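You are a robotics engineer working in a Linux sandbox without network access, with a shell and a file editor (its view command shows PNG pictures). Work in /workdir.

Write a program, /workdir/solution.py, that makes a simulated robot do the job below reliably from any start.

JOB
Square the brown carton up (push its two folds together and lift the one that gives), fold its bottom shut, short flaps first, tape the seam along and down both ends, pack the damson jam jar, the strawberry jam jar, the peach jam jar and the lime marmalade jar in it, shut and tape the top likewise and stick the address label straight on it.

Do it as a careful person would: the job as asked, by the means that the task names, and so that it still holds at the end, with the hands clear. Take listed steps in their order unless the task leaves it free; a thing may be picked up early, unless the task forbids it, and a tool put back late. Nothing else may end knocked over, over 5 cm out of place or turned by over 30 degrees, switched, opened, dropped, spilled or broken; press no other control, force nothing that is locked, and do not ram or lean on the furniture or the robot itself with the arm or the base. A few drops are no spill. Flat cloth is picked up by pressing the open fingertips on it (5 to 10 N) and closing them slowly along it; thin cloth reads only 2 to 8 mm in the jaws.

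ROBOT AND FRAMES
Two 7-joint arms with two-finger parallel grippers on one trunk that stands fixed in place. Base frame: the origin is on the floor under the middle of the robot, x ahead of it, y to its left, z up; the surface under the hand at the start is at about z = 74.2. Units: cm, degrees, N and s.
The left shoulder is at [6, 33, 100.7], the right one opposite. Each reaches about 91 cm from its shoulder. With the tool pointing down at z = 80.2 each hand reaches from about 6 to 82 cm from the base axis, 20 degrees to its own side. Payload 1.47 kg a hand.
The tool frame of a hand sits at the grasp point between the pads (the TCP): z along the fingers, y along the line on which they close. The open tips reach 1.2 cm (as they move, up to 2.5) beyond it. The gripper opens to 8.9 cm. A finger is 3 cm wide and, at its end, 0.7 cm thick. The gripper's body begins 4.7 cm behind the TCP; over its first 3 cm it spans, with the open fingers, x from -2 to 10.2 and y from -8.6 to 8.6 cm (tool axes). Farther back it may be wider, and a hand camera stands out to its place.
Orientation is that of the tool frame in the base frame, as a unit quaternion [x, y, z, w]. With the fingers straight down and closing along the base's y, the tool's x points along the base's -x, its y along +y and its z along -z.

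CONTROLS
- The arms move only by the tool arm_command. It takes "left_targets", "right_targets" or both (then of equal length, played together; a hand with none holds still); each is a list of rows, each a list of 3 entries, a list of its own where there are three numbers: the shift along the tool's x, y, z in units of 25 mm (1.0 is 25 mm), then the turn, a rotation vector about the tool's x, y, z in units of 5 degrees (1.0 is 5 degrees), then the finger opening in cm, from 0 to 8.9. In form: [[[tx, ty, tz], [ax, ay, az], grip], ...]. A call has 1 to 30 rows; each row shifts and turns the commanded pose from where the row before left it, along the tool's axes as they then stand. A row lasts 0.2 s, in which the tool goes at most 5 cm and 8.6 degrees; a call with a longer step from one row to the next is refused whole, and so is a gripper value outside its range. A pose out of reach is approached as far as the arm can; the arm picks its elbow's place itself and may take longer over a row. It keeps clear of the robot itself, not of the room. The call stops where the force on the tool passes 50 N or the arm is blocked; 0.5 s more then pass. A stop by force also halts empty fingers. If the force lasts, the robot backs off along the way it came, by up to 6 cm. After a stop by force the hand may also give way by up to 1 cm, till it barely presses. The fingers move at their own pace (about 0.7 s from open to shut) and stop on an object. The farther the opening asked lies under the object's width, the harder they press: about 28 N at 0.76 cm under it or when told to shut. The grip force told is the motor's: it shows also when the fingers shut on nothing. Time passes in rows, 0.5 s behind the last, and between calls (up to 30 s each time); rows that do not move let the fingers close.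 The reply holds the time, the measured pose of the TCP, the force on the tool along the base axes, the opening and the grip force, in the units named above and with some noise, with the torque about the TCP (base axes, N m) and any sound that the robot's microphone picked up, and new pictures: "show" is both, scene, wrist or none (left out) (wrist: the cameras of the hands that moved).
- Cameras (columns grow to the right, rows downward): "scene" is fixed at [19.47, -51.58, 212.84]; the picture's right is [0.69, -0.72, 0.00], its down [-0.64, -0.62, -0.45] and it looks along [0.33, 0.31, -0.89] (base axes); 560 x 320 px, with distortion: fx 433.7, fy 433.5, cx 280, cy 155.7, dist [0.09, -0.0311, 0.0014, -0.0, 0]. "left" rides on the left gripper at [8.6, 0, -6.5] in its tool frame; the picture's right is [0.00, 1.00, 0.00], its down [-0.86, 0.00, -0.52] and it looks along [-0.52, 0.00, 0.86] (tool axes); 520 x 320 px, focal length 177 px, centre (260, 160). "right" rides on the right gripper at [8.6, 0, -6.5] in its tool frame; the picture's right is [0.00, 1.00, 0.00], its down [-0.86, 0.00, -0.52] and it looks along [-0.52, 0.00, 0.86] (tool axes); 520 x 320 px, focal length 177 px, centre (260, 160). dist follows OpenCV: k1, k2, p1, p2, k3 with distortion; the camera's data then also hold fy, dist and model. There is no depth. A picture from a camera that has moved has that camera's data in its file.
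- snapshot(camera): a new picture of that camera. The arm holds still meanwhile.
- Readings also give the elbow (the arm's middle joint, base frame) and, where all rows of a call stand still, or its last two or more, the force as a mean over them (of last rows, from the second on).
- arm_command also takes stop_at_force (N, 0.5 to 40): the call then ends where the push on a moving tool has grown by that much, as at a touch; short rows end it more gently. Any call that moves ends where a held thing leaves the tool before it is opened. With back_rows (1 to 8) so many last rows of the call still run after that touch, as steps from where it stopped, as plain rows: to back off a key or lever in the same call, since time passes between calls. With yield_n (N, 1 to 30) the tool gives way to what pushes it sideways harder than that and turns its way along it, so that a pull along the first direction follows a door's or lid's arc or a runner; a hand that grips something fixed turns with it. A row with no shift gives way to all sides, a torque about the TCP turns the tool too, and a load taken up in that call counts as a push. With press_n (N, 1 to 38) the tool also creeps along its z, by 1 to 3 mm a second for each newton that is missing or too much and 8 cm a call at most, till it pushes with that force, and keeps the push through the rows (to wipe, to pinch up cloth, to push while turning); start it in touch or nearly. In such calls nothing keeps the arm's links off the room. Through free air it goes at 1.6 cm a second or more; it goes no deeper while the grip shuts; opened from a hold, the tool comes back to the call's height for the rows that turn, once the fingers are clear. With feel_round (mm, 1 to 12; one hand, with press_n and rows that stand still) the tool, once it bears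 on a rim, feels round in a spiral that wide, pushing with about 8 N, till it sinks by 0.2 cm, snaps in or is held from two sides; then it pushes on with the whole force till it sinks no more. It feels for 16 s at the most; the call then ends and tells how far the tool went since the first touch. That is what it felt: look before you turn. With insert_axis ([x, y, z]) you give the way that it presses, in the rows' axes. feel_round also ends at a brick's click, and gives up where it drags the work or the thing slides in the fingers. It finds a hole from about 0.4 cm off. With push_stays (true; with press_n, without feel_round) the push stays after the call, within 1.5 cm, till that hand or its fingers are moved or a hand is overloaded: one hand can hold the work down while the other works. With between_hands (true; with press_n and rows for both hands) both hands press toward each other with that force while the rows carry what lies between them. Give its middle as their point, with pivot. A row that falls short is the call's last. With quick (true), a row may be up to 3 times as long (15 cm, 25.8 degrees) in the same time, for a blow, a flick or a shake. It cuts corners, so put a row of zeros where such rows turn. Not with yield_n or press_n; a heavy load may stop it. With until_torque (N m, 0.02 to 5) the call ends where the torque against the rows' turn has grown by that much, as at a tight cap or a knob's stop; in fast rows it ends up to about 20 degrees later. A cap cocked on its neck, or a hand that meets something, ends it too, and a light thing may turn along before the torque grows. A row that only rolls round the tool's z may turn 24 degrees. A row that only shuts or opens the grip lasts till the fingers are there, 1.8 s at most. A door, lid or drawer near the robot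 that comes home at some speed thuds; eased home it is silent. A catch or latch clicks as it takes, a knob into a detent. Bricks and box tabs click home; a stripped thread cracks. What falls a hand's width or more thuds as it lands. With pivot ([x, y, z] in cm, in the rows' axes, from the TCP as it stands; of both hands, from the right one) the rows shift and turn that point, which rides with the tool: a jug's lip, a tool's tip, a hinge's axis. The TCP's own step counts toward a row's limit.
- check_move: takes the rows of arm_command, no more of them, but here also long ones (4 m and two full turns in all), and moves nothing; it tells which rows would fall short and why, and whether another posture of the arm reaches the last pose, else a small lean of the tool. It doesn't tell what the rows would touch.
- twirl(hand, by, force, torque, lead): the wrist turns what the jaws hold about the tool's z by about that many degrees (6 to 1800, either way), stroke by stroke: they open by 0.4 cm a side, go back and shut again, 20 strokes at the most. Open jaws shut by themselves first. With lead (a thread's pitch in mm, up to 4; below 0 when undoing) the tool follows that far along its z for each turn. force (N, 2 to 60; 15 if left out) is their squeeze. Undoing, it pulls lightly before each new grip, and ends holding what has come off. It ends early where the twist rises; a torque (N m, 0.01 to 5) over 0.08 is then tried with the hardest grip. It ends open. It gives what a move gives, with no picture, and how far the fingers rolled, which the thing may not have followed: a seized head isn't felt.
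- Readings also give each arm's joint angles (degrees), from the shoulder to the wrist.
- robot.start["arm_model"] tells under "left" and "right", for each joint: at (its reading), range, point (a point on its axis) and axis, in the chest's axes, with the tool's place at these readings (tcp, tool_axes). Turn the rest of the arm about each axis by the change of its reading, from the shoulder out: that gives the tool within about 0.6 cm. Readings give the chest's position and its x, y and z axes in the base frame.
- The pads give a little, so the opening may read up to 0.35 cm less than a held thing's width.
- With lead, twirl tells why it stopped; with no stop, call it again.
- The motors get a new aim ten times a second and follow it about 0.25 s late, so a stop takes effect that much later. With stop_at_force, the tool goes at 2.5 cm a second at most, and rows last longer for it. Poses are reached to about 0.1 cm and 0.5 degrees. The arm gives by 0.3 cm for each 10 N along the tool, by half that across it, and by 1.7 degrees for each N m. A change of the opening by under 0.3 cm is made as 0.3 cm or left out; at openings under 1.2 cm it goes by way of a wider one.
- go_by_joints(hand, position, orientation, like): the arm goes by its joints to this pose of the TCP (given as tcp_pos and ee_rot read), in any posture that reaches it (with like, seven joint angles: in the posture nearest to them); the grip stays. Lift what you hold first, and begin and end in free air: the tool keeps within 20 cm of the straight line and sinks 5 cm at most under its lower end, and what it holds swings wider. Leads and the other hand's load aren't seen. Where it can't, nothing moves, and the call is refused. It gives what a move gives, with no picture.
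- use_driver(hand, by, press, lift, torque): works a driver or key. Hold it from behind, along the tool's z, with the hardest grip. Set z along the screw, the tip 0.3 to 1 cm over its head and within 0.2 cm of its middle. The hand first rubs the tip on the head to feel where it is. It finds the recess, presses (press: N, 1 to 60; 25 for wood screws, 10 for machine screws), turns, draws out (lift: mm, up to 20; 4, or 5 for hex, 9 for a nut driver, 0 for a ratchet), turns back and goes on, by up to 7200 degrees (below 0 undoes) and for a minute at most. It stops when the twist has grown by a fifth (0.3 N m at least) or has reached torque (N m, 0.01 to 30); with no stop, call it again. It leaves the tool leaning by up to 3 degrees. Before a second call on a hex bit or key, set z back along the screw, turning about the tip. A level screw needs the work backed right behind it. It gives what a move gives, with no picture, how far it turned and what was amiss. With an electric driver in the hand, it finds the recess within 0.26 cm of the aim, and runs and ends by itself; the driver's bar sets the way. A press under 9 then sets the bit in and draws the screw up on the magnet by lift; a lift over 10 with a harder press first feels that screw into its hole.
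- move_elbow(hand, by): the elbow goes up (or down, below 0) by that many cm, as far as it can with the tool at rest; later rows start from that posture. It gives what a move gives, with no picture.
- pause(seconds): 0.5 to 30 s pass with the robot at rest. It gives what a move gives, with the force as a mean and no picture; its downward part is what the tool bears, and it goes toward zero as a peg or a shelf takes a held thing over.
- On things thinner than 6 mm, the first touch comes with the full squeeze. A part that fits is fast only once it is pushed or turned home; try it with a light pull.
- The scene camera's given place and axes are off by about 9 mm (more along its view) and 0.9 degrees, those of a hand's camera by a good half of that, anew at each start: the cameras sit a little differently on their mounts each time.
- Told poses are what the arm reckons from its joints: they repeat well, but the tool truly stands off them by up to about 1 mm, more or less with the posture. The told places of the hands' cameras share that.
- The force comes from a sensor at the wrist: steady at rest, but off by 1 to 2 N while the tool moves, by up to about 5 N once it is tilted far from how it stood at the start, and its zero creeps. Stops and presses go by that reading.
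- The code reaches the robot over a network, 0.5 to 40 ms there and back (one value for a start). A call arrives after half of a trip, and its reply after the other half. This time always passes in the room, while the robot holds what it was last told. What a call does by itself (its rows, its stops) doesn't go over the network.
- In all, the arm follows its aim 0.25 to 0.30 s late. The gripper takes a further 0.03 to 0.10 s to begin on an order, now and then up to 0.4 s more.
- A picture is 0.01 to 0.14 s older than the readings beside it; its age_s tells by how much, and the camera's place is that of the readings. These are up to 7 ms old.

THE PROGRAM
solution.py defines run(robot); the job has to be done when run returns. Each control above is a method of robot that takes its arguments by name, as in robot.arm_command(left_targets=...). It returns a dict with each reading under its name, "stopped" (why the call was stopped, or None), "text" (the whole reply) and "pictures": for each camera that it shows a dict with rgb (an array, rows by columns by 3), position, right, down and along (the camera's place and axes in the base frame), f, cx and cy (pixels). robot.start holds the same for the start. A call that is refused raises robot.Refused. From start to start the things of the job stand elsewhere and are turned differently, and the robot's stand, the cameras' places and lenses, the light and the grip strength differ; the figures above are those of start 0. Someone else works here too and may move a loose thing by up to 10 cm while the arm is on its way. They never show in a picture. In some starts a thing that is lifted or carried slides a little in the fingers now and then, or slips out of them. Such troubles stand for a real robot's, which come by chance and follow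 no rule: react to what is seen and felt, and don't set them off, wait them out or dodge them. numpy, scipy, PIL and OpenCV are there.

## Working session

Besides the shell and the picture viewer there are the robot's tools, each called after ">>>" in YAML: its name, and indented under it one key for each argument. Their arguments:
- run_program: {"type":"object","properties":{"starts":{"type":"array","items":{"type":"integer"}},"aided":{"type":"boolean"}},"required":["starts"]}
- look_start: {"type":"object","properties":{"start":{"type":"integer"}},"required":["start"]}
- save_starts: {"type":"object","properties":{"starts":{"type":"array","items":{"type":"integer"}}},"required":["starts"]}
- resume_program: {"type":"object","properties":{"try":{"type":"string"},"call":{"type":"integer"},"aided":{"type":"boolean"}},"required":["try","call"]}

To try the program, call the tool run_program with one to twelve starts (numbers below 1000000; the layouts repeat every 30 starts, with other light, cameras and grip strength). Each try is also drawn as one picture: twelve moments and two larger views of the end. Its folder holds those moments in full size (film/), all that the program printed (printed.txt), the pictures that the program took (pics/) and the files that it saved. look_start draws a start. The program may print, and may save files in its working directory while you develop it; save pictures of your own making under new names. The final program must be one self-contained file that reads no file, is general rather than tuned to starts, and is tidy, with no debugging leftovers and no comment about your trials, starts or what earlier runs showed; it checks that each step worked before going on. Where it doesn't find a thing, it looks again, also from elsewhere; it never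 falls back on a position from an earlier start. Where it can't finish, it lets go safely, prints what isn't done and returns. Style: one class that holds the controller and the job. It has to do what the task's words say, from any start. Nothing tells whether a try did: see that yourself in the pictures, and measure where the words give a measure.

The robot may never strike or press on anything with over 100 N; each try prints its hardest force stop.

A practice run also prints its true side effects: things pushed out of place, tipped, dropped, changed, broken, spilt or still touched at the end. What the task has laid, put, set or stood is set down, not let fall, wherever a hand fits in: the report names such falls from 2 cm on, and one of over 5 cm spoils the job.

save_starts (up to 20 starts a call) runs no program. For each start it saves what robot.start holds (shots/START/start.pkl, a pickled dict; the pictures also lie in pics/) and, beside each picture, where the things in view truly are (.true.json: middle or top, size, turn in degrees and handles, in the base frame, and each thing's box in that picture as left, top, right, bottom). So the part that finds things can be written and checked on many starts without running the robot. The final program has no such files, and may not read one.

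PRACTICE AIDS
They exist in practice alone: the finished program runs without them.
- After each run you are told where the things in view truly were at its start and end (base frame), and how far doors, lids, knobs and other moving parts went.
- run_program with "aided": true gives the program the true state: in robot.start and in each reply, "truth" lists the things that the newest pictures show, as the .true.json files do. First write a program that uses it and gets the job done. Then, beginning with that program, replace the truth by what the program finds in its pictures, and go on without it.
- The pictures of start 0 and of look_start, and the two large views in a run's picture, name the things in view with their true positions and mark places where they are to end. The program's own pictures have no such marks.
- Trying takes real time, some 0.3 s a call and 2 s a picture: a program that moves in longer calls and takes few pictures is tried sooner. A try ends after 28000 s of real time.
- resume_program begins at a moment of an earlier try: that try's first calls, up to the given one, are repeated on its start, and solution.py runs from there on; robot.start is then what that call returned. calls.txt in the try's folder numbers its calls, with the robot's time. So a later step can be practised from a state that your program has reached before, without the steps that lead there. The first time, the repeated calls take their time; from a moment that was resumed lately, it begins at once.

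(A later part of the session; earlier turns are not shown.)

View /workdir/v/a.png

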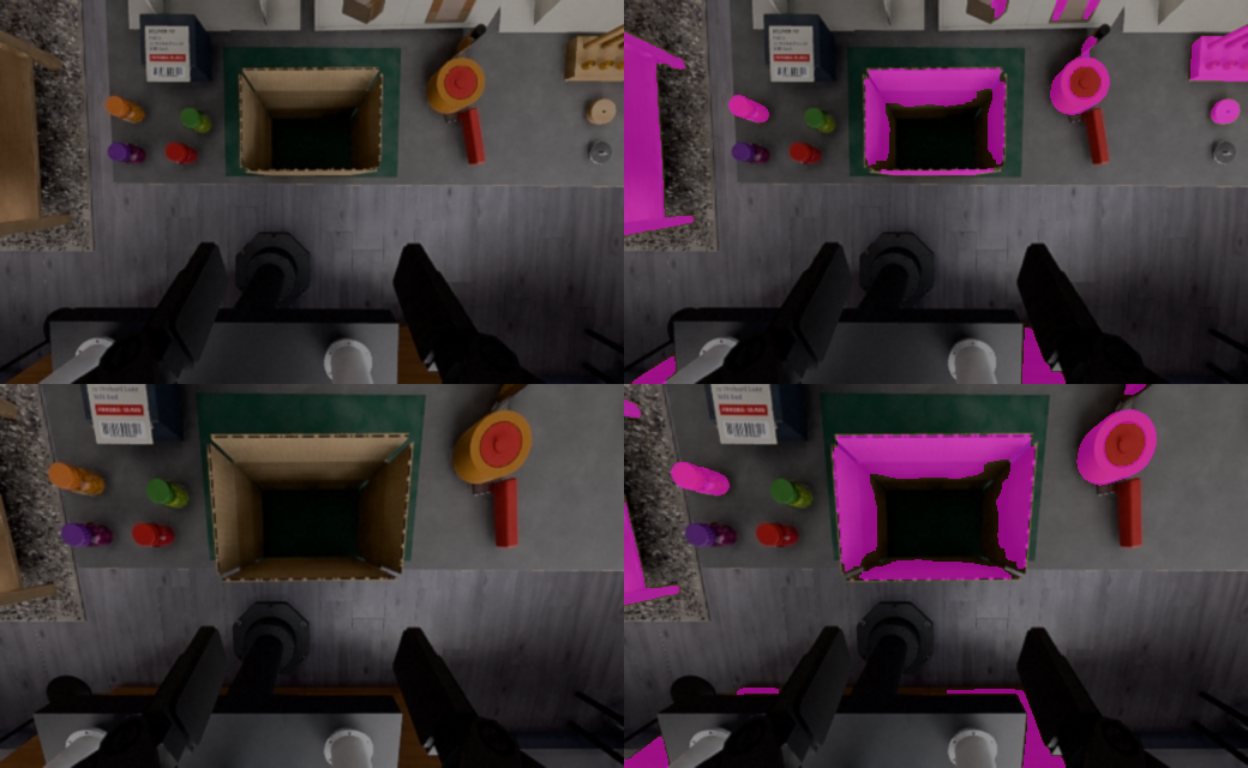

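```bash
cd /workdir && cat dev/p0_shapes.py && ls runs | tail -15
```

```text
# A solid is a set of points that stands for its convex hull, and a shape is a list of solids.

def block(middle, half, axes=np.eye(3)):
    return middle + (np.array(list(itertools.product((-1, 1), repeat=3))) * half) @ axes.T


def drum(middle, radius, half_height):
    return np.array([middle + radius * heading(angle) + height * Z
                     for angle in range(0, 360, 10) for height in (-half_height, half_height)])


def placed(shape, place, axes):
    return [place + solid @ axes.T for solid in shape]


def carton_shape(stance, skew, leans):
    """The carton about its middle, with its end walls `skew` out of square.

    `leans` tells, for its bottom and its top, how far the short flaps, the near and the far long flap lean in.
    """
    if stance == 'flat':
        return [block(-0.1 * Z, [FLAT_HALF_LENGTH, LONG_HINGE + FLAP, 0.45])]
    shape, short, long = [], (HALF_LENGTH, HALF_WIDTH, SHORT_HINGE), (HALF_WIDTH, HALF_LENGTH, LONG_HINGE)
    for out, (apart, half, hinge), which in ((X, short, 0), (-X, short, 0), (-Y, long, 1), (Y, long, 2)):
        along = np.cross(Z, out)
        shape.append(block((apart + CARD / 2) * out, [half + CARD, CARD / 2, LONG_HINGE],
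                           np.column_stack([along, out, Z])))
        for end, lean in zip((-Z, Z), leans[:, which]):
            flap, face = cos(lean) * end - sin(lean) * out, sin(lean) * end + cos(lean) * out
            shape.append(block(apart * out + hinge * end + FLAP / 2 * flap + CARD / 2 * face,
                               [half, CARD / 2, FLAP / 2], np.column_stack([along, face, flap])))
    turn = turned(X, {'upright': 0, 'lying': 90, 'on flaps': 180}[stance])
    return placed(shape, np.zeros(3), turn @ np.column_stack([X, sin(skew) * X + cos(skew) * Y, Z]))


def gun_shape():
    """The red parts of the tape gun: the core of its roll and its handle."""
    return [drum(GUN_ROLL + 2.6 * Z, 3.7, 0.05), block([-9.2, GUN_GRIP[1], GUN_GRIP[2]], [6.1, 1.05, 1.4])]


def hand_shape(opening):
    """The two fingers, their links, and then the rest of the hand."""
    return ([block([0, side * (opening / 2 + 0.8), finger_reach(opening) - 3], [1.9, 1.3, 3.5]) for side in (-1, 1)]
            + [block([0, side * (opening / 4 + 4), -4.5], [2.2, 2.6, 2.2]) for side in (-1, 1)]
            + [block([0, 0, -16], [5, 6, 11.5]), block([8, 0, -7.5], [3, 5, 2.5])])


def hand_outline(opening):
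    """Points on the outside of a hand and its wrist."""
    tip, links = finger_reach(opening), 5 + 3.6 * opening / 8.9
    parts = [((-1.5, 1.5), (opening / 2 + 0.7,), (tip,)),
             ((-1.5, 1.5), (opening / 2 + 1.2,), tip - np.arange(1.5, 6, 1.5)),
             ((-1.8, 1.8), (links,), (-4.3, -6)), ((-2.3, 2.3), (0, 2.6, 5.2), (-4.7,)), ((-6,), (2,), (-9, -12)),
             ((-3.8, 0, 3.8), (0, 4), (-9, -12, -15)), ((7, 10.2), (0, 2.3, 4.5), (-5.5, -9)),
             ((-4.8, 0, 4.8), (0, 4.5), (-18, -21, -24, -27))]
    return np.array([(x, side * y, z) for part in parts for x, y, z in itertools.product(*part) for side in (-1, 1)])


def project(view, points):
    local = (points - view['place']) @ view['axes']
    return view['centre'] + view['f'] * local[..., :2] / np.maximum(local[..., 2:], 0.5)


def rays(view, pixels):
    return np.insert((pixels - view['centre']) / view['f'], 2, 1, axis=-1) @ view['axes'].T


def on_level(view, pixels, height):
    """Where the rays through some pixels meet a level plane."""
    along = rays(view, pixels)
    return view['place'] + along * (height - view['place'][2]) / np.minimum(along[..., 2:], -1e-3)


def drawn(view, shape):
    """How much of each pixel a shape covers."""
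    rows, columns = view['hsv'].shape[:2]
    canvas = np.zeros((2 * rows, 2 * columns), np.uint8)
    for solid in shape:
        if ((solid - view['place']) @ view['axes'][:, 2]).max() > 1:
            cv2.fillConvexPoly(canvas, cv2.convexHull(np.int32(32 * project(view, solid) - 8)), 255, shift=4)
    return cv2.resize(canvas, (columns, rows), interpolation=cv2.INTER_AREA).astype(np.float32) / 255


def coloured(view, colour):
    hue, saturation, value = cv2.split(view['hsv'])
    return np.any([((hue - first) % 360 < last - first) & (saturation >= palest) & (saturation * value >= chroma)
                   & (value > least) for first, last, palest, chroma, least in COLOURS[colour]], axis=0)


def colourless(view):
    return (view['hsv'][..., 1] < 0.24) & (view['hsv'][..., 2] > 0.12)


def whitening(pixels):
    """The factors for red, green and blue that make most of some pixels grey, but for the darkest and brightest."""
    pixels = pixels[(pixels.min(-1) > 0.1) & (pixels.max(-1) < 0.95)]
    return np.float32(np.median(pixels.mean(1, keepdims=True) / pixels, axis=0))


def balanced(rgb, white):
    """Hue and saturation as under white light, and brightness. An overexposed channel counts as the strongest."""
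    whitened = rgb * white
    hsv = cv2.cvtColor(np.where(rgb > 0.97, whitened.max(-1, keepdims=True), whitened), cv2.COLOR_RGB2HSV)
    return np.dstack([hsv[..., :2], rgb.max(-1)])


def grown(mask, pixels):
    return cv2.dilate(mask.astype(np.uint8), np.ones((2 * pixels + 1,) * 2, np.uint8)) > 0


def patches(mask, least):
    """The pixels of each connected patch of a mask, the largest first."""
    _, labels, stats, _ = cv2.connectedComponentsWithStats(grown(~grown(~mask, 1), 1).astype(np.uint8))
    order = [index for index in 1 + np.argsort(-stats[1:, 4]) if stats[index, 4] >= least]
    return [np.argwhere(labels == index)[:, ::-1] + 0.5 for index in order]


def corrected(view, error):
    """A view with its camera shifted along, and turned about, its own axes."""
    return {**view, 'place': view['place'] + view['axes'] @ error[:3],
            'axes': view['axes'] @ cv2.Rodrigues(np.radians(error[3:]))[0]}


def mount_errors(views):
    """How the hands' cameras must sit on their mounts for the rays to the same spots in different views to meet."""
    def gaps(one, other, pixels, other_pixels):
        base = unit(other['place'] - one['place'])
        a, b = (along / np.linalg.norm(along, axis=1, keepdims=True)
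                for along in (rays(one, pixels), rays(other, other_pixels)))
        across_a, across_b = np.cross(base, a), np.cross(base, b)
        return one['f'] * (across_a * b).sum(1) / np.sqrt((across_a ** 2 + across_b ** 2).sum(1))

    def misfit(errors):
        true = [corrected(view, errors[:6] if view['hand'] == 'left' else errors[6:]) for view in views]
        return np.concatenate([gaps(true[i], true[j], a, b) for i, j, a, b in pairs] + [0.5 * errors])

    finder, pairs = cv2.SIFT_create(contrastThreshold=0.01, enable_precise_upscale=True), []
    spots = [finder.detectAndCompute(np.uint8(255 * view['rgb'].mean(2)), np.uint8(view['clear'])) for view in views]
    for i, j in itertools.combinations(range(len(views)), 2):
        alike = [spots[i][0][best.queryIdx].pt + spots[j][0][best.trainIdx].pt
                 for best, second in cv2.BFMatcher().knnMatch(spots[i][1], spots[j][1], k=2)
                 if best.distance < 0.75 * second.distance]
        if len(alike) >= 8 and np.linalg.norm(views[i]['place'] - views[j]['place']) > 5:
            a, b = np.hsplit(np.array(alike) + 0.5, 2)
            near = abs(gaps(views[i], views[j], a, b)) < 8
            pairs.append((i, j, a[near], b[near]))
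    errors = np.zeros(12)
    for scale in (2, 0.3):
        errors = least_squares(misfit, errors, loss='cauchy', f_scale=scale).x
    return {'left': errors[:6], 'right': errors[6:]}


def fit(targets, model, guess, spread, blurs=(12, 5, 2)):
    """The values with which a model's outlines lie best on what pictures show, and how well they agree (0 to 1).

    A target is (pixels that show the thing, pixels that count); the model gives a drawing for each target.
    `spread` says how far the values may be from the guess, in cm or degrees.
    """
    def misfit(values, blur):
        parts = [cv2.resize((drawing - seen) * counts, None, fx=1.5 / blur, fy=1.5 / blur, interpolation=cv2.INTER_AREA)
                 for drawing, (seen, counts) in zip(model(values), targets)]
        parts = [cv2.GaussianBlur(part, (0, 0), 1.5).ravel() for part in parts]
        return np.r_[np.concatenate(parts) * np.sqrt(blur), (values - guess) / spread]

    best = np.array(guess, float)
    for blur in blurs:
        steps = np.eye(len(best)) * 0.2 * np.sqrt(blur)
        for _ in range(6):
            slopes = np.column_stack([(misfit(best + step, blur) - misfit(best - step, blur)) / (2 * step.max())
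                                      for step in steps])
            change = np.linalg.lstsq(slopes, -misfit(best, blur), rcond=None)[0]
            best += change
            if np.abs(change).max() < 0.02 * blur:
                break
    both = either = 0
    for drawing, (seen, counts) in zip(model(best), targets):
        inside = drawing > 0.5
        near = grown(inside, 1 + int(0.1 * np.sqrt(inside.sum()))) & counts
        both += (inside & seen & counts).sum()
        either += max(((inside | seen) & near).sum(), 0.4 * inside.sum(), 30)
    return best, both / either


094_start286
094_start287
094_start288
094_start289
094_start290
094_start291
094_start292
095_start292
095_start293
095_start294
095_start295
095_start296
095_start297
095_start298
095_start299
```

```bash
cd /workdir && cat dev/p2_vision.py; cat dev/kv.py; cat dev/cardfit.py
```

```text
    # ---------------------------------------------------------------- seeing

    def view(self, hand, picture=None):
        """A hand camera's picture with its true place, and with the pixels that no hand or arm hides."""
        picture = picture or self.call('snapshot', camera=hand)['pictures'][hand]
        rgb = cv2.GaussianBlur(picture['rgb'].astype(np.float32) / 255, (0, 0), 0.7)
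        view = corrected({'hand': hand, 'rgb': rgb, 'hsv': balanced(rgb, self.white[hand]), 'f': picture['f'],
                          'place': np.array(picture['position']), 'centre': np.array([picture['cx'], picture['cy']]),
                          'axes': np.column_stack([picture[axis] for axis in ('right', 'down', 'along')])},
                         self.camera_error[hand])
        other = HANDS[hand == 'left']
        position, axes = self.pose(other)
        forearm = np.vstack([block(joint, 6) for joint in (position - WRIST_LENGTH * axes[:, 2],
                                                           np.array(self.reading[other + '_elbow']))])
        hidden = (placed(hand_shape(min(8.9, self.opening(hand)))[:4], *self.pose(hand))
                  + placed(hand_shape(min(8.9, self.opening(other))), position, axes) + [forearm])
        if self.carries(hand) in JARS:
            hidden += placed([drum(1.5 * Z, 3.2, 4)], *self.pose(hand))
        return {**view, 'clear': drawn(view, hidden) == 0}

    @staticmethod
    def camera_at(hand, target, offset, down=-X):
        """The pose of an open hand whose camera sees a target past the fingers, from as near an offset as it can."""
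        place = target + offset
        while True:
            axes = tool_axes(target - place, down) @ turned(Y, 15 + CAMERA_TILT) @ turned(Z, 180)
            pose = place - axes @ CAMERA_PLACE, axes, 8.9
            spare = reach_left_over(hand, pose)
            if 2.5 < spare < 42:
                return pose
            place = place + unit(SHOULDER[hand] + 10 * Z - place) * (1 if spare < 20 else -1)

    def look(self, hand, target, offset, down=-X):
        self.move(**{hand: self.camera_at(hand, target, offset, down)[:2 if self.carries(hand) else 3]})
        return self.view(hand)

    def look_from_left_end(self, target, offset):
        pose = self.camera_at('left', target, offset, -self.u)
        self.go('left', self.raised('left', pose, max(pose[0][2], 98)), LEFT_POSTURE['looking'])
        view = self.look('left', target, offset, -self.u)
        self.rest('left')
        return view

    def survey(self):
        """Look over the table from several places: find the mat and the jars, and calibrate the hands' cameras."""
        self.camera_error = {hand: np.zeros(6) for hand in HANDS}
        self.white = {hand: whitening(self.robot.start['pictures'][hand]['rgb'] / 255) for hand in HANDS}
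        views = [self.view(hand, self.robot.start['pictures'][hand]) for hand in HANDS]
        for hand in HANDS:
            self.rest(hand)
        for target in ([62, -22, MAT_TOP], [55, -40, MAT_TOP], [55, 0, MAT_TOP]):
            views.append(self.look('right', np.array(target), [-3, 0, 48]))
            self.mat = self.fit_mat(views[-1])
            if self.mat is not None:
                break
        self.need(self.mat is not None, 'the packing mat is not to be seen')
        overview, targets = len(views) - 1, {'left': self.mat + 33 * Y, 'right': self.mat - 17 * Y}
        for offset, twist in (((-5, 4, 29), 60), ((-24, 5, 27), -5), ((-7, 0, 40), -10)):
            for hand, target in targets.items():
                self.go(hand, self.camera_at(hand, target, np.multiply(offset, [1, SIDE[hand], 1]),
                                             -heading(SIDE[hand] * twist)), ELBOW_UP)
            views += [self.view(hand) for hand in HANDS]
        views = self.calibrated(views)
        self.mat = self.fit_mat(views[overview])
        self.mark('mat', self.mat)
        self.set_carton(self.mat, -Y, 'flat')
        self.gun = self.fit_gun(views[-1])
        for view in views[-4::2]:
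            self.label = self.fit_label(view, LABEL_HEIGHT) or self.label
            self.note_jars(view)
        for hand in HANDS:
            self.rest(hand)

    def calibrated(self, views):
        """Set the cameras' errors and tints from the first views, and give these views as they truly are."""
        self.camera_error = mount_errors(views)
        self.mark('calibrated', *self.camera_error.values())
        for hand in HANDS:
            self.white[hand] = whitening(np.vstack([view['rgb'][self.bare_table(view)]
                                                    for view in views if view['hand'] == hand]))
        return [{**corrected(view, self.camera_error[view['hand']]),
                 'hsv': balanced(view['rgb'], self.white[view['hand']])} for view in views]

    def bare_table(self, view):
        """The pixels that show the grey table beside the mat."""
        table, mat = (drawn(view, [block(self.mat, half)]) > 0 for half in ([16, 50, 0], MAT_HALF_SIZE + 2))
        return table & ~mat & view['clear'] & colourless(view)

    @staticmethod
    def fit_mat(view):
        """The middle of the green mat; or None."""
        green = [on_level(view, patch, MAT_TOP) for patch in patches(coloured(view, 'mat'), 300)]
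        if not green or len(green[0]) < 1000:
            return None
        points = np.vstack([part for part in green if np.linalg.norm(part.mean(0) - green[0].mean(0)) < 45])
        covered = grown(coloured(view, 'card') | coloured(view, 'red'), 2)
        values, _ = fit([(coloured(view, 'mat'), view['clear'] & ~covered)],
                        lambda values: [drawn(view, [block(np.r_[values, MAT_TOP], MAT_HALF_SIZE)])],
                        np.percentile(points[:, :2], [0.5, 99.5], axis=0).mean(0), [5, 5])
        return np.r_[values, MAT_TOP]

    def on_table(self, point):
        return abs(point[0] - self.mat[0]) < 19 and -45 < point[1] - self.mat[1] < 56

    def near_mat(self, point):
        return abs(point[0] - self.mat[0]) < 18 and abs(point[1] - self.mat[1]) < 28

    def card_in(self, view):
        """The pixels that show card, and those that tell whether they do."""
        card = grown(~grown(~coloured(view, 'card'), 1), 1)
        card = ~grown(~grown(card, 3), 3)
        counts = view['clear'] & (card | ~binary_fill_holes(card))
        if self.gun:
            counts = counts & (drawn(view, placed([drum(GUN_ROLL, 6, 3)], self.gun[0], turned(Z, self.gun[1]))) == 0)
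        return card, counts

    def free_end(self, stance):
        """Whether it is the bottom (0) or the top (1) whose flaps can be handled."""
        return int(stance == 'upright' or (stance == 'lying' and self.leans[0].min() > 70))

    def fit_carton(self, views, stance, any_flaps):
        """How well the carton, standing so, fits some pictures, and its middle, direction, skew and flaps' leans."""
        def outline(values):
            leans = self.leans.copy()
            leans[self.free_end(stance)] = np.clip(values[4:], -110, 90)
            shape = placed(carton_shape(stance, values[3], leans), np.r_[values[:2], height], turned(Z, values[2]))
            return [drawn(view, shape) for view in views]

        height, targets = MAT_TOP + MIDDLE_HEIGHT[stance], [self.card_in(view) for view in views]
        may_skew = stance in ('flat', 'on flaps') and self.leans[0].min() < 30
        places = [np.r_[self.middle[:2], bearing(self.u)]]
        for patch in patches(np.all(targets[0], axis=0), 1500)[:3]:
            points = on_level(views[0], patch, height + (0 if stance == 'flat' else LID))
            place, size, angle = cv2.minAreaRect(points[:, :2].astype(np.float32))
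            turn = (angle + 90 * (size[1] > size[0]) - bearing(self.u) + 90) % 180 - 90
            if self.near_mat(place):
                places += [np.r_[place, bearing(self.u) + more] for more in (turn, 0)]
        flaps = self.leans[self.free_end(stance)]
        guesses = [flaps] + [[flaps[0], 0, 0], [flaps[0], 45, 45]] * any_flaps
        spread = np.r_[9, 9, 30, 10 if may_skew else 0.3, [0.1 + 40 * any_flaps] * 3]
        best = 0, stance, None
        for place in places:
            for guess in guesses:
                values, agreement = fit(targets, outline, np.r_[place, 0, guess], spread)
                self.mark('carton fit', stance, values, agreement)
                if agreement > best[0] and self.near_mat(values):
                    best = agreement, stance, values
            if best[0] > GOOD_FIT:
                break
        return best

    def find_carton(self, beside_left=False, any_flaps=False):
        """Look where the carton is, in which of the stances that it may have, and on request how its flaps lean.

        From above alone, leaning flaps look like a shift of the carton; so they are looked at from its end too.
        """
        for aside in (0, 0, 8 * Z - 6 * X, 8 * Z - 10 * Y):
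            offset = {'flat': -2 * X + 32 * Z, 'lying': -17 * X + 27 * Z, 'on flaps': -3 * X + 35 * Z,
                      'upright': -1 * X + 41 * Z}[self.stance]
            offset, down = (8 * self.u - 4 * self.v + 28 * Z, -self.v) if beside_left else (offset, -X)
            views = [self.look('right', self.middle, offset + aside, down)]
            if any_flaps:
                views.append(self.look_from_left_end(self.middle + 3 * Z, 20 * Z - 28 * self.u + aside))
            fits = [self.fit_carton(views, stance, any_flaps) for stance in self.possible_stances]
            agreement, stance, values = max(fits, key=lambda one: one[0])
            if agreement > GOOD_FIT - 0.03 * any_flaps:
                before = self.middle
                self.set_carton(values, heading(values[2]), stance)
                if np.linalg.norm(self.middle - before) < 6:
                    self.skew, self.possible_stances = values[3], {stance}
                    if any_flaps:
                        self.free_flaps()[:] = 90 if min(values[5:]) > 70 else np.clip(values[4:], -110, 90)
                    return views[0]
        self.need(False, 'the carton is not to be seen as it should stand')

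    def fit_gun(self, view):
        """The middle and the direction of the tape gun where it lies; or None."""
        def outline(values):
            return [drawn(view, placed(gun_shape(), np.r_[values[:2], GUN_HEIGHT], turned(Z, values[2])))]

        red = coloured(view, 'red')
        parts = [on_level(view, patch, GUN_HEIGHT + 2).mean(0) for patch in patches(red & view['clear'], 150)[:5]]
        found = []
        for core, handle in itertools.permutations(parts, 2):
            if 8 < np.linalg.norm(core - handle) < 16 and self.on_table(core):
                yaw = bearing(core - handle) - 11
                guess = np.r_[(core - turned(Z, yaw) @ GUN_ROLL)[:2], yaw]
                found.append(fit([(red, view['clear'])], outline, guess, [3, 3, 20], (5, 2)))
        values, agreement = max(found, key=lambda one: one[1], default=(None, 0))
        self.mark('gun fit', values, agreement)
        return (np.r_[values[:2], GUN_HEIGHT], values[2]) if agreement > 0.7 else None

    def find_gun(self):
        place = self.gun[0] if self.gun else self.mat - 32 * Y
        for offset in ([-6, 0, 32], [-6, 0, 32], [-10, 0, 45], [-10, 15, 45], [-10, -15, 45]):
            found = self.fit_gun(self.look('right', place, offset))
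            if found and np.linalg.norm(found[0] - place) < 6:
                self.gun = found
                return
            place = found[0] if found else place
        self.need(False, 'the tape gun is not to be seen')

    def find_gun_in_hand(self):
        """Look how the gun hangs between the fingers, and so where its roller is. Tells whether it is well held."""
        view, (position, axes) = self.view('right'), self.pose('right')

        def in_hand(sag, along, deeper):
            turn = turned(Y, -sag) @ DOWN
            return turn @ ([along, 0, deeper] - GUN_GRIP), turn

        def outline(values):
            return [drawn(view, placed(placed(gun_shape()[:1], *in_hand(*values)), position, axes))]

        handle = drawn(view, placed(placed(gun_shape()[1:], *in_hand(GUN_SAG, 0, 0)), position, axes))
        counts = view['clear'] & ~grown(handle > 0, 8)
        hue = (view['hsv'][..., 0] + 180) % 360 - 180
        usual = np.clip(np.median(hue[outline([GUN_SAG + 3, 0, 0])[0] > 0]), 0, 18)
        core = coloured(view, 'red') | ((abs(hue - usual) < 9) & (view['hsv'][..., 1] > 0.45))
        values, agreement = fit([(core, counts)], outline, [GUN_SAG, 0, 0], [10, 2, 0.3])
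        self.mark('gun in hand', values, agreement)
        place, turn = in_hand(*values)
        self.gun_axes, self.roller = turn @ DOWN, place + turn @ GUN_ROLLER
        return agreement > 0.8 and abs(values[0] - GUN_SAG) < 10 and abs(values[1]) < 2.5

    def fit_jar(self, view, name):
        """The middle of a jar that stands upright on the table, in full view but for the label's overhang; or None."""
        def outline(values):
            """The lid has the jar's colour, and the glass under it may have."""
            lid = drum(np.r_[values, TABLE_TOP + JAR_HEIGHT - 0.5], LID_RADIUS, 0.5)
            jar = drum(np.r_[values, TABLE_TOP + JAR_HEIGHT / 2], LID_RADIUS, JAR_HEIGHT / 2)
            return [np.maximum(drawn(view, [lid]), drawn(view, [jar]) * (0.3 + 0.5 * seen))]

        seen, counts, found = coloured(view, name) & (view['hsv'][..., 2] > 0.25), view['clear'], []
        hidden = ~np.pad(counts[1:-1, 1:-1], 1)
        if self.label:
            label = block(self.label[0], LABEL_HALF_SIZE + 0.2, turned(Z, self.label[1]))
            counts = counts & (drawn(view, [label]) == 0)
        for patch in patches(seen & counts, 60)[:6]:
            guess = on_level(view, patch, TABLE_TOP + 0.8 * JAR_HEIGHT).mean(0)
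            at_carton = all(abs([self.u, self.v] @ (guess - self.middle)) < [HALF_LENGTH + 2, HALF_WIDTH + 2])
            if self.on_table(guess) and not at_carton and not (self.gun and np.linalg.norm(guess - self.gun[0]) < 16):
                values, agreement = fit([(seen, counts)], outline, guess[:2], [2, 2], (5, 2))
                inside = outline(values)[0] > 0.5
                if (inside & hidden).sum() < 0.01 * inside.sum():
                    found.append((agreement * grown(inside, 3)[tuple(np.int32(patch).T[::-1])].mean(), values))
        agreement, values = max(found, key=lambda one: one[0], default=(0, None))
        self.mark('fit ' + name, values, agreement)
        return np.r_[values, TABLE_TOP + JAR_HEIGHT / 2] if agreement > 0.7 else None

    def note_jars(self, view):
        for name in JARS:
            place = None if name in self.packed else self.fit_jar(view, name)
            if place is not None:
                self.jars[name] = place

    def jar_in_carton(self, view, name):
        """Where in the carton (s, t) a disc like a lid shows a jar's colour more vividly than all round it; or None."""
        grid = np.stack(np.meshgrid(np.arange(-55, 56), np.arange(-40, 41)), axis=-1) / 5
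        pixels = np.float32(project(view, self.at(grid[..., :1], grid[..., 1:], JAR_HEIGHT - SHORT_HINGE)) - 0.5)
        chroma = np.float32(coloured(view, name) * view['clear'] * view['hsv'][..., 1] * view['hsv'][..., 2])
        radius = np.linalg.norm(grid[25:-25, 40:-40], axis=-1)
        disc, ring = (cv2.filter2D(cv2.remap(chroma, pixels, None, cv2.INTER_LINEAR), -1, area / area.sum())
                      for area in (radius < LID_RADIUS - 0.3, (radius > LID_RADIUS + 0.3) & (radius < 3)))
        contrast = (disc - ring) / (disc + 0.1) * (abs(grid) < [HALF_LENGTH - 2, HALF_WIDTH - 2]).all(-1)
        self.mark('lid ' + name, grid.reshape(-1, 2)[contrast.argmax()], contrast.max())
        return grid.reshape(-1, 2)[contrast.argmax()] if contrast.max() > 0.55 else None

    def look_into_carton(self, any_flaps=False):
        """Find the open carton, and note where in it the jars are."""
        view = self.find_carton(any_flaps=any_flaps)
        for name in self.lifted - set(map(self.carries, HANDS)):
            place = self.jar_in_carton(view, name)
            if place is not None:
                self.packed[name] = place
                self.jars.pop(name, None)

    @staticmethod
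    def stripes(view, height):
        """The middle and the crosswise direction of each red patch on a level that could be the label's stripe."""
        found = []
        for patch in patches(grown(coloured(view, 'red'), 2), 80)[:8]:
            points = on_level(view, patch, height)[:, :2]
            variances, directions = np.linalg.eigh(np.cov(points.T))
            width, length = np.sqrt(12 * np.abs(variances))
            if 5 < length < 11 and width < 3.5:
                found.append(np.r_[points.mean(0), (bearing(directions[:, 0]) + 90) % 180 - 90])
        return found

    def fit_label(self, view, height):
        """The middle and the direction of the label, lying level; or None."""
        def outline(values, half=LABEL_HALF_SIZE):
            return [drawn(view, [block(np.r_[values[:2], height], half, turned(Z, values[2]))])]

        found, value = [], view['hsv'][..., 2]
        for guess in filter(self.on_table, self.stripes(view, height)):
            paper = colourless(view) & (value > 0.62 * np.percentile(value[outline(guess)[0] > 0], 80))
            printed = outline(guess, LABEL_HALF_SIZE - [1.2, 0.8, 0])[0] > 0
            found.append(fit([(paper | printed, view['clear'])], outline, guess, [1.5, 1.5, 6], (3, 1.5)))
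        values, agreement = max(found, key=lambda one: one[1], default=(None, 0))
        self.mark('label fit', values, agreement)
        return (np.r_[values[:2], height], values[2]) if agreement > 0.7 else None

    def shows_tape(self, view, stations):
        """Whether the colour at these places (s, h) on the seam is deeper than beside it, and not dark as in a gap."""
        def least(offset, s, h):
            spots = project(view, np.array([self.at(s, t, h) for t in (-offset, offset)]))
            return np.min([cv2.getRectSubPix(view['hsv'], (3, 3), spot).mean((0, 1)) for spot in spots], axis=0)

        seam, beside = (np.array([least(offset, *station) for station in stations]) for offset in (0.5, 5.2))
        self.mark('tape', (seam - beside)[:, 1], (seam / beside)[:, 2].min())
        return all(seam[:, 1] > beside[:, 1] + 0.08) and all(seam[:, 2] > 0.7 * beside[:, 2])
# offline helpers for saved views
import glob,pickle,sys
exec(''.join(open(f).read() for f in sorted(glob.glob('/workdir/dev/p[0-9]_*.py'))))
from PIL import Image
np.set_printoptions(precision=2,suppress=True,linewidth=200)
import os,re
NEW_WHITE=True
WHITES=pickle.load(open('/workdir/dev/whites.pkl','rb')) if os.path.exists('/workdir/dev/whites.pkl') else {}
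def kload(f):
    d=pickle.load(open(f,'rb'))
    if NEW_WHITE and not (d['white']==1).all(): d['white']=WHITES.get((int(re.search(r'start(\d+)',f).group(1)),d['hand']),d['white'])
    v=d['view']; v['rgb']=v['rgb'].astype(np.float32)/255; v['hsv']=cv2.cvtColor(v['rgb']*d['white'],cv2.COLOR_RGB2HSV) if os.environ.get('OLD') else balanced(v['rgb'],d['white']); return v,d
def overlay(v,shapes=(),mask=None):
    im=(v['rgb']*255).astype(np.uint8).copy()
    if mask is not None: im[mask]=(0.5*im[mask]+np.array([127,0,127])).astype(np.uint8)
    for sh in shapes:
        m=(drawn(v,sh)>0.5).astype(np.uint8); cs,_=cv2.findContours(m,cv2.RETR_LIST,cv2.CHAIN_APPROX_NONE); cv2.drawContours(im,cs,-1,(0,0,255),1)
    return im
def sheet(ims,cols,out='/workdir/v/a.png',scale=1):
    h=max(i.shape[0] for i in ims); w=max(i.shape[1] for i in ims); rows=-(-len(ims)//cols); S=np.zeros((rows*h,cols*w,3),np.uint8)
    for k,i in enumerate(ims): S[k//cols*h:k//cols*h+i.shape[0],k%cols*w:k%cols*w+i.shape[1]]=i
    if scale!=1: S=cv2.resize(S,None,fx=scale,fy=scale,interpolation=cv2.INTER_AREA if scale<1 else cv2.INTER_LINEAR)
    Image.fromarray(S).save(out)
class Off(CartonPacker):
    def __init__(s,d=None):
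        if d: s.mat=d['mat']; s.middle,s.u,s.stance,s.leans=d['box']; s.v=np.cross(Z,s.u); s.jars={}; s.packed=[]; s.gun=d.get('gun')
    def mark(s,tag,*v): print('  ',tag,*[np.round(x,2) if x is not None and not isinstance(x,str) else x for x in v])
exec(open('/workdir/dev/cardbench.py').read().split("if __name__")[0])
from multiprocessing import Pool
cv2.setNumThreads(1)
class Quiet(Off):
    def mark(s,*a): pass
def one(c):
    f,a,stance,v=c; view,d=kload(f); o=Quiet(d); o.leans=np.array(o.leans,float)
    g,_,w=o.fit_carton([view],stance,False); T=d['truth']; e=None
    if 'left wall' in T and 'right wall' in T and stance!='flat' and w is not None:
        t=(np.array(T['left wall']['centre'])+T['right wall']['centre'])[:2]/2; e=np.linalg.norm(w[:2]-t),np.linalg.norm(v[:2]-t)
    return g,w,e
if __name__=='__main__':
    C=cases(sys.argv[1]); R=Pool().map(one,C)
    for st in ('flat','lying','on flaps','upright'):
        I=[i for i,c in enumerate(C) if c[2]==st]; E=np.array([R[i][2] for i in I if R[i][2] and R[i][0]>.88 and C[i][1]>.88]+[(0,0)])
        print(st,len(I),'old',np.percentile([C[i][1] for i in I],[2,5,10,50]),'new',np.percentile([R[i][0] for i in I],[2,5,10,50]),'err new',np.percentile(E[:,0],[50,90,100]),'old',np.percentile(E[:,1],[50,90,100]))
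    for c,r in zip(C,R):
        if r[0]<0.93 or (r[2] and r[2][0]>0.6): print(c[0][14:-10],c[2],c[1],'%.2f'%r[0],r[2] and np.round(r[2],1),end=' | ')
```

```bash
cd /workdir && cat dev/p0_head.py; cat dev/p1_motion.py
```

```text
"""Square up a flat carton, tape its bottom, pack four jars, tape its top and stick the label on.

Units are cm, degrees and N in the robot's base frame. A pose is (TCP position, tool axes, finger opening).
The carton's frame: u runs along its length from its left end to its right end, v across it away from the
robot; s, t and h are distances along u, v and upward from the middle of its walls.
"""
import contextlib
import functools
import itertools
import re

import cv2
import numpy as np
from scipy.ndimage import binary_fill_holes
from scipy.optimize import approx_fprime, least_squares
from scipy.spatial.transform import Rotation

X, Y, Z = np.eye(3)
HANDS = ('left', 'right')
SIDE = {'left': 1, 'right': -1}

# The robot.
SHOULDER = {'left': np.array([6, 33, 100.7]), 'right': np.array([6, -33, 100.7])}
CAMERA_PLACE, CAMERA_TILT = np.array([8.6, 0, -6.5]), -31
WRIST_LENGTH = 24.7
ARM_GIVE, WRIST_GIVE = 0.05, 2.8e-4  # cm for each N, and radians for each N cm
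DOWN = np.diag([1.0, -1.0, -1.0])  # fingers down, camera on the far side
REST = {'left': np.array([38.0, 36, 112]), 'right': np.array([46.0, -36, 114])}
ELBOW_UP = [0, -10, 0, 110, 0, 80, 0]
ELBOW_FOR_TAPING = [-32, 10, 3, 100, 0, 60, -30]
WRIST_ROLLED = [-15, 3, 20, 105, 38, 25, 88]
LEFT_POSTURE = {'pinching': [-25, 25, 65, 125, 15, -10, -24], 'pressing': [45, 35, 3, 92, 45, -5, -50],
                'anchoring': [40, 40, -15, 95, 95, 42, -32], 'looking': [42, 5, 5, 148, 8, -45, -5]}
ELBOW_WIDE = {'left': [-30, 70, 75, 120, 0, -40, -65], 'right': [-75, 65, 70, 130, 0, -5, -75]}

# The table and its packing mat.
TABLE_TOP, MAT_TOP, MAT_HALF_SIZE = 74.0, 74.2, np.array([16, 22, 0])

# The carton. Heights are from the middle of its walls.
HALF_LENGTH, HALF_WIDTH, FLAP, CARD = 10.0, 7.0, 7.0, 0.38
SHORT_HINGE, LONG_HINGE, LID = 4.2, 4.58, 4.96
FLAT_HALF_LENGTH = 17.2
ROLL = -70  # how far from upright the hands are rolled when they begin a quarter turn of the carton
MIDDLE_HEIGHT = {'flat': 0.55, 'lying': 7.38, 'on flaps': 11.58, 'upright': 4.96}

# The tape gun, from the middle of its outline: along it toward the roller, and across it toward the roll.
GUN_GRIP, GUN_ROLLER, GUN_ROLL = np.array([-5.2, -1.74, 0.25]), np.array([14.1, -5.0, 0]), np.array([4.1, 0.95, 0])
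GUN_HEIGHT, GUN_LEAN, GUN_SAG, ROLLER_RADIUS, EDGE_RADIUS = 76.9, 42, 46.5, 1.2, 1.55
ROLLER_AT_WALL = HALF_LENGTH + CARD + ROLLER_RADIUS
GUN_WAY = ((14.6, 4, 3), (11.6, -6, 3), (11.6, 0, 3), (9.3, 1.2, 18), (2.5, 1.2, 18), (-8.8, 1.2, 48), (-11.6, 0, 54),
           (-11.6, -6.8, 54))  # the roller's s, its height over the lid, and the handle's tilt

# The jars, and their places in the carton.
JARS = ('damson jam jar', 'strawberry jam jar', 'peach jam jar', 'lime marmalade jar')
JAR_RADIUS, LID_RADIUS, JAR_HEIGHT, JAR_GRIP_HEIGHT = 2.5, 2.0, 6.2, 4.7
JAR_SLOTS = ((-3.9, 2.9, 22), (3.9, 2.9, 22), (-3.9, -2.9, 0), (3.9, -2.9, 0))  # s, t, and the hand's tilt

# The label: how far its stripe is from its near end, how deep it is gripped, and by what angle it droops.
LABEL_HALF_SIZE, LABEL_HEIGHT, LABEL_STRIPE, LABEL_GRIP, LABEL_DROOP = np.array([5.7, 4.6, 0]), 81.5, 4.5, 1.5, 6

GOOD_FIT = 0.88  # how well the carton's outline has to agree with a picture

# Ranges of hue, each with a least saturation, chroma and brightness.
COLOURS = {'card': [(12, 52, 0, 0.115, 0), (28, 70, 0, 0.08, 0.93)], 'mat': [(114, 190, 0.2, 0, 0.12)],
           'red': [(-15, 15, 0.45, 0.1, 0), (-20, 8, 0.2, 0, 0.8)],
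           'damson jam jar': [(255, 335, 0.33, 0, 0.12), (255, 335, 0.2, 0, 0.65)],
           'strawberry jam jar': [(-15, 10, 0.36, 0, 0.12), (-15, 8, 0.2, 0, 0.75)],
           'peach jam jar': [(11, 27, 0.25, 0, 0.4), (27, 32.5, 0.5, 0, 0.38), (22, 32.5, 0.74, 0, 0.2),
                             (32.5, 42, 0.5, 0, 0.93)],
           'lime marmalade jar': [(58, 120, 0.33, 0, 0.28), (70, 130, 0.14, 0, 0.6), (75, 118, 0.45, 0, 0.12)]}


def sin(degrees):
    return np.sin(np.radians(degrees))


def cos(degrees):
    return np.cos(np.radians(degrees))


def unit(vector):
    return np.asarray(vector, float) / np.linalg.norm(vector)


def heading(degrees):
    return np.array([cos(degrees), sin(degrees), 0.0])


def bearing(vector):
    return np.degrees(np.arctan2(vector[1], vector[0]))


def turned(axis, degrees):
    return cv2.Rodrigues(unit(axis) * np.radians(degrees))[0]


def turn_vector(matrix):
    return np.degrees(cv2.Rodrigues(matrix)[0].ravel())


def tool_axes(fingers, camera):
    """Tool axes with the fingers along one direction and the camera's side toward another."""
    z = unit(fingers)
    x = unit(camera - z * (camera @ z))
    return np.column_stack([x, np.cross(z, x), z])


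def leaning(toward, tilt, camera):
    """Tool axes with the fingers down and the wrist leaning toward a level direction."""
    return tool_axes(-sin(tilt) * unit(toward) - cos(tilt) * Z, camera)


def finger_reach(opening):
    """How far the fingertips stand beyond the TCP."""
    return 1.2 + 1.3 * np.sqrt(max(0.0, 1 - (opening / 8.9) ** 2.2))


def by_tips(tips, axes, opening=0.0):
    return tips - finger_reach(opening) * axes[:, 2], axes, opening


def moved(pose, shift):
    return (pose[0] + shift, *pose[1:])


def swing_and_twist(hand, axes):
    """Tool axes as a swing of the fingers from straight down and a twist about them, within the wrist's range."""
    across = np.cross(-Z, axes[:, 2])
    size = np.linalg.norm(across)
    swing = across / size * np.arctan2(size, -axes[2, 2]) if size > 1e-9 else np.zeros(3)
    rest = DOWN @ cv2.Rodrigues(swing)[0].T @ axes
    twist = bearing(rest[:, 0])
    return swing, twist + 360 * SIDE[hand] * (twist * SIDE[hand] < -172)


def reach_left_over(hand, pose):
    """How much farther the arm could stretch at this pose."""
    arm = pose[0] - WRIST_LENGTH * pose[1][:, 2] - SHOULDER[hand]
    along = unit(arm) @ pose[1][:, 2]
    return np.sqrt(64.9 ** 2 - (7.6 * along) ** 2) + 7.6 * np.sqrt(1 - along ** 2) - np.linalg.norm(arm)




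class Trouble(Exception):
    """A step did not work."""


class Refusal(Trouble):
    """The robot refused a call."""


class Slipped(Trouble):
    """What a hand carried has left it."""


class CartonPacker:
    def __init__(self, robot):
        self.robot = robot
        self.reading = dict(robot.start)
        self.aim = {hand: (*self.pose(hand), 0.0 if self.reading[hand + '_finger_force'] > 10
                           else min(8.9, self.opening(hand))) for hand in HANDS}
        self.camera_error = self.white = None
        self.held = self.taken_at = self.mat = self.label = None
        self.gun = self.gun_home = self.gun_lean = self.gun_axes = self.roller = None
        self.middle, self.u, self.v, self.skew, self.leans = np.zeros(3), -Y, X, 0, np.zeros((2, 3))
        self.stance, self.possible_stances = 'flat', set()
        self.label_in_hand = self.label_laid = False
        self.jars, self.lifted, self.packed, self.tried_grasps, self.sounds = {}, set(), {}, [], ''

    # ---------------------------------------------------------------- readings and motion

    def call(self, control, **arguments):
        try:
            reply = getattr(self.robot, control)(**arguments)
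        except self.robot.Refused as refusal:
            raise Refusal(f'the robot refused a move ({refusal})') from None
        self.reading.update(reply)
        self.sounds += reply.get('heard') or ''
        return reply

    def pose(self, hand):
        return (np.array(self.reading[hand + '_tcp_pos'], float),
                Rotation.from_quat(self.reading[hand + '_ee_rot']).as_matrix())

    def opening(self, hand):
        return self.reading[hand + '_gripper_width']

    def force(self, hand):
        return np.array(self.reading[hand + '_contact_force'], float)

    def tips(self, hand):
        position, axes = self.pose(hand)
        return position + finger_reach(min(8.9, self.opening(hand))) * axes[:, 2]

    def path(self, ways, step, turn, rows, on):
        """The poses, row by row, that take each hand through its waypoints."""
        paths = {hand: [self.aim[hand] if on else (*self.pose(hand), self.aim[hand][2])] for hand in ways}
        for index in range(max(map(len, ways.values()))):
            legs, count = {}, rows
            for hand, way in ways.items():
                start, given = paths[hand][-1], (*way[min(index, len(way) - 1)], None, None)
                end = [old if new is None else new for old, new in zip(start, given)]
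                (swing0, twist0), (swing1, twist1) = (swing_and_twist(hand, pose[1]) for pose in (start, end))
                degrees = np.degrees(np.linalg.norm(swing1 - swing0)) + abs(twist1 - twist0)
                if degrees < 40:
                    degrees = 1.05 * np.linalg.norm(turn_vector(start[1].T @ end[1]))
                count = max(count, int(np.ceil(max(np.linalg.norm(end[0] - start[0]) / step, degrees / turn))))
                legs[hand] = np.r_[start[0], swing0, twist0], np.r_[end[0], swing1, twist1], end[2]
            for hand, (first, last, opening) in legs.items():
                for row in np.linspace(first, last, count + 1)[1:]:
                    paths[hand].append((row[:3], cv2.Rodrigues(row[3:6])[0] @ DOWN @ turned(Z, row[6]), opening))
        return paths

    @staticmethod
    def rows_of(path):
        return [[(axes.T @ (end - start) / 2.5).tolist(), (turn_vector(axes.T @ end_axes) / 5).tolist(), float(opening)]
                for (start, axes, _), (end, end_axes, opening) in zip(path, path[1:])]

    def move(self, left=None, right=None, step=4.5, turn=8.4, rows=1, hold=0, on=False, must=True, **options):
        """Take the hands through poses; a part left out or None stays. Tells whether they got there untouched.

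        The way starts from the measured pose, or with `on` from the last aim, which keeps a push as it is.
        Without `must`, it is no trouble if a hand stops short.
        """
        ways = {hand: way if isinstance(way, list) else [way]
                for hand, way in zip(HANDS, (left, right)) if way is not None}
        paths = {hand: path + path[-1:] * hold for hand, path in self.path(ways, step, turn, rows, on).items()}
        while min(map(len, paths.values())) > 1:
            parts = {hand: path[:31] for hand, path in paths.items()}
            reply = self.call('arm_command', **{hand + '_targets': self.rows_of(part) for hand, part in parts.items()},
                              **options)
            stop, short = reply['stopped'] or '', 'out of reach' in reply['text']
            self.aim.update({hand: part[-1] for hand, part in parts.items()})
            for hand in HANDS if stop else parts if short or 'press_n' in options else ():
                self.aim[hand] = (*self.pose(hand), self.aim[hand][2])
            self.check_hold()
            if 'left the tool' in stop:
                row = int(re.search(r'row (\d+)', stop).group(1))
                paths = self.path({hand: path[row:] for hand, path in paths.items()}, step, turn, 1, False)
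            elif stop or short:
                self.need(not (must and short), 'a hand could not reach its place')
                self.need(not must or 'stop_at_force' in options, 'a hand met something in its way')
                return False
            else:
                paths = {hand: path[30:] for hand, path in paths.items()}
        return True

    def shift(self, hand, by, **options):
        start = self.aim[hand] if options.get('on') else self.pose(hand)
        return self.move(**{hand: (start[0] + by,)}, **options)

    def grip(self, hand, opening):
        self.move(**{hand: (None, None, opening)}, on=True)
        return self.opening(hand)

    def bear(self, hand, push, free, travel=2.0):
        """Feel ahead till the hand pushes with a force and nothing sideways, by the reading `free` of no touch."""
        start, size = self.aim[hand][0], np.linalg.norm(push)
        for _ in range(14):
            felt, fingers = free - self.force(hand), self.aim[hand][1][:, 2]
            missing = push - felt
            if np.linalg.norm(missing) < max(1.0, 0.15 * size):
                return True
            if np.linalg.norm(self.pose(hand)[0] - start) > travel:
                break
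            step = 0.06 * missing - 0.035 * fingers * (fingers @ missing)
            if felt @ push < size:
                step = 0.4 * push / size
            self.shift(hand, step / max(1, np.linalg.norm(step) / 0.7), step=0.5, hold=1, on=True, must=False)
        return felt @ push > 0.6 * size ** 2

    @staticmethod
    def raised(hand, pose, height):
        """A pose brought to a height, and drawn toward the shoulder as far as the arm's length asks."""
        pose = (np.r_[pose[0][:2], height], *pose[1:])
        while reach_left_over(hand, pose) < 2.5:
            pose = moved(pose, unit((SHOULDER[hand] - pose[0]) * [1, 1, 0]))
        return pose

    def rise(self, hand, height):
        if self.pose(hand)[0][2] < height - 1:
            self.move(**{hand: self.raised(hand, self.pose(hand), height)}, must=False)

    def tool_at(self, hand, angles):
        """Where the tool would be with the arm's joints at these angles."""
        model = self.robot.start['arm_model'][hand]
        position, axes = np.array(model['tcp']), np.transpose(model['tool_axes'])
        for at, point, axis, angle in list(zip(model['at'], model['point'], model['axis'], angles))[::-1]:
            turn = turned(axis, angle - at)
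            position, axes = point + turn @ (position - point), turn @ axes
        return position + self.reading['chest position'], axes

    def angles_after(self, hand, angles, poses):
        """The joint angles with which the arm ends a way, given that it always turns its joints as little as it can."""
        def miss(angles):
            position, axes = self.tool_at(hand, angles)
            return np.r_[pose[0] - position, turn_vector(pose[1] @ axes.T)]

        for pose in poses:
            for _ in range(2):
                slopes = approx_fprime(angles, miss, 0.01)
                angles = angles - slopes.T @ np.linalg.solve(slopes @ slopes.T + 1e-5 * np.eye(6), miss(angles))
        return angles

    def bend_toward(self, hand, like):
        """Lead the tool along the way that it would go if the joints turned evenly to some angles, but not low.

        The wrist's bend changes last: to pass through straight while the forearm rolls would end in another posture.
        """
        for joints in (np.arange(7) != 5, np.arange(7) == 5):
            for parts in (3, 2, 1):
                now = np.array(self.reading[hand + '_joint angles'])
                way = [self.tool_at(hand, now + joints * (like - now) * f / parts) for f in (1 / 3, 2 / 3, 1)]
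                way = [(np.r_[position[:2], max(position[2], 105)], axes) for position, axes in way]
                self.move(**{hand: way}, must=False)

    def go_by_joints(self, hand, pose, like):
        reply = self.call('go_by_joints', hand=hand, position=pose[0].tolist(), like=list(like),
                          orientation=Rotation.from_matrix(pose[1]).as_quat().tolist())
        self.aim[hand] = (*self.pose(hand), self.aim[hand][2])
        self.check_hold()
        self.need(not reply['stopped'], 'a hand met something in its way')

    def go(self, hand, pose, like):
        """Take a hand through free air to a pose, in the arm's posture that is nearest to some joint angles."""
        self.rise(hand, 107)
        for higher in (0, 1, 2):
            with contextlib.suppress(Refusal):
                return self.go_by_joints(hand, moved(pose, higher * Z), like)
        self.bend_toward(hand, like)
        self.move(**{hand: pose[:2]})

    def carries(self, hand):
        return self.held[1] if self.held and self.held[0] == hand else None

    def check_hold(self):
        """Notice when the fingers have shut on nothing, although they should carry a thing."""
        if self.held and self.opening(self.held[0]) < 1:
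            name, self.held = self.held[1], None
            raise Slipped(f'the {name} slipped out of the fingers')

    def rest(self, hand):
        self.go(hand, (REST[hand], DOWN), ELBOW_UP)

    def need(self, condition, trouble):
        if not condition:
            raise Trouble(trouble)

    def mark(self, tag, *values):
        pass
```

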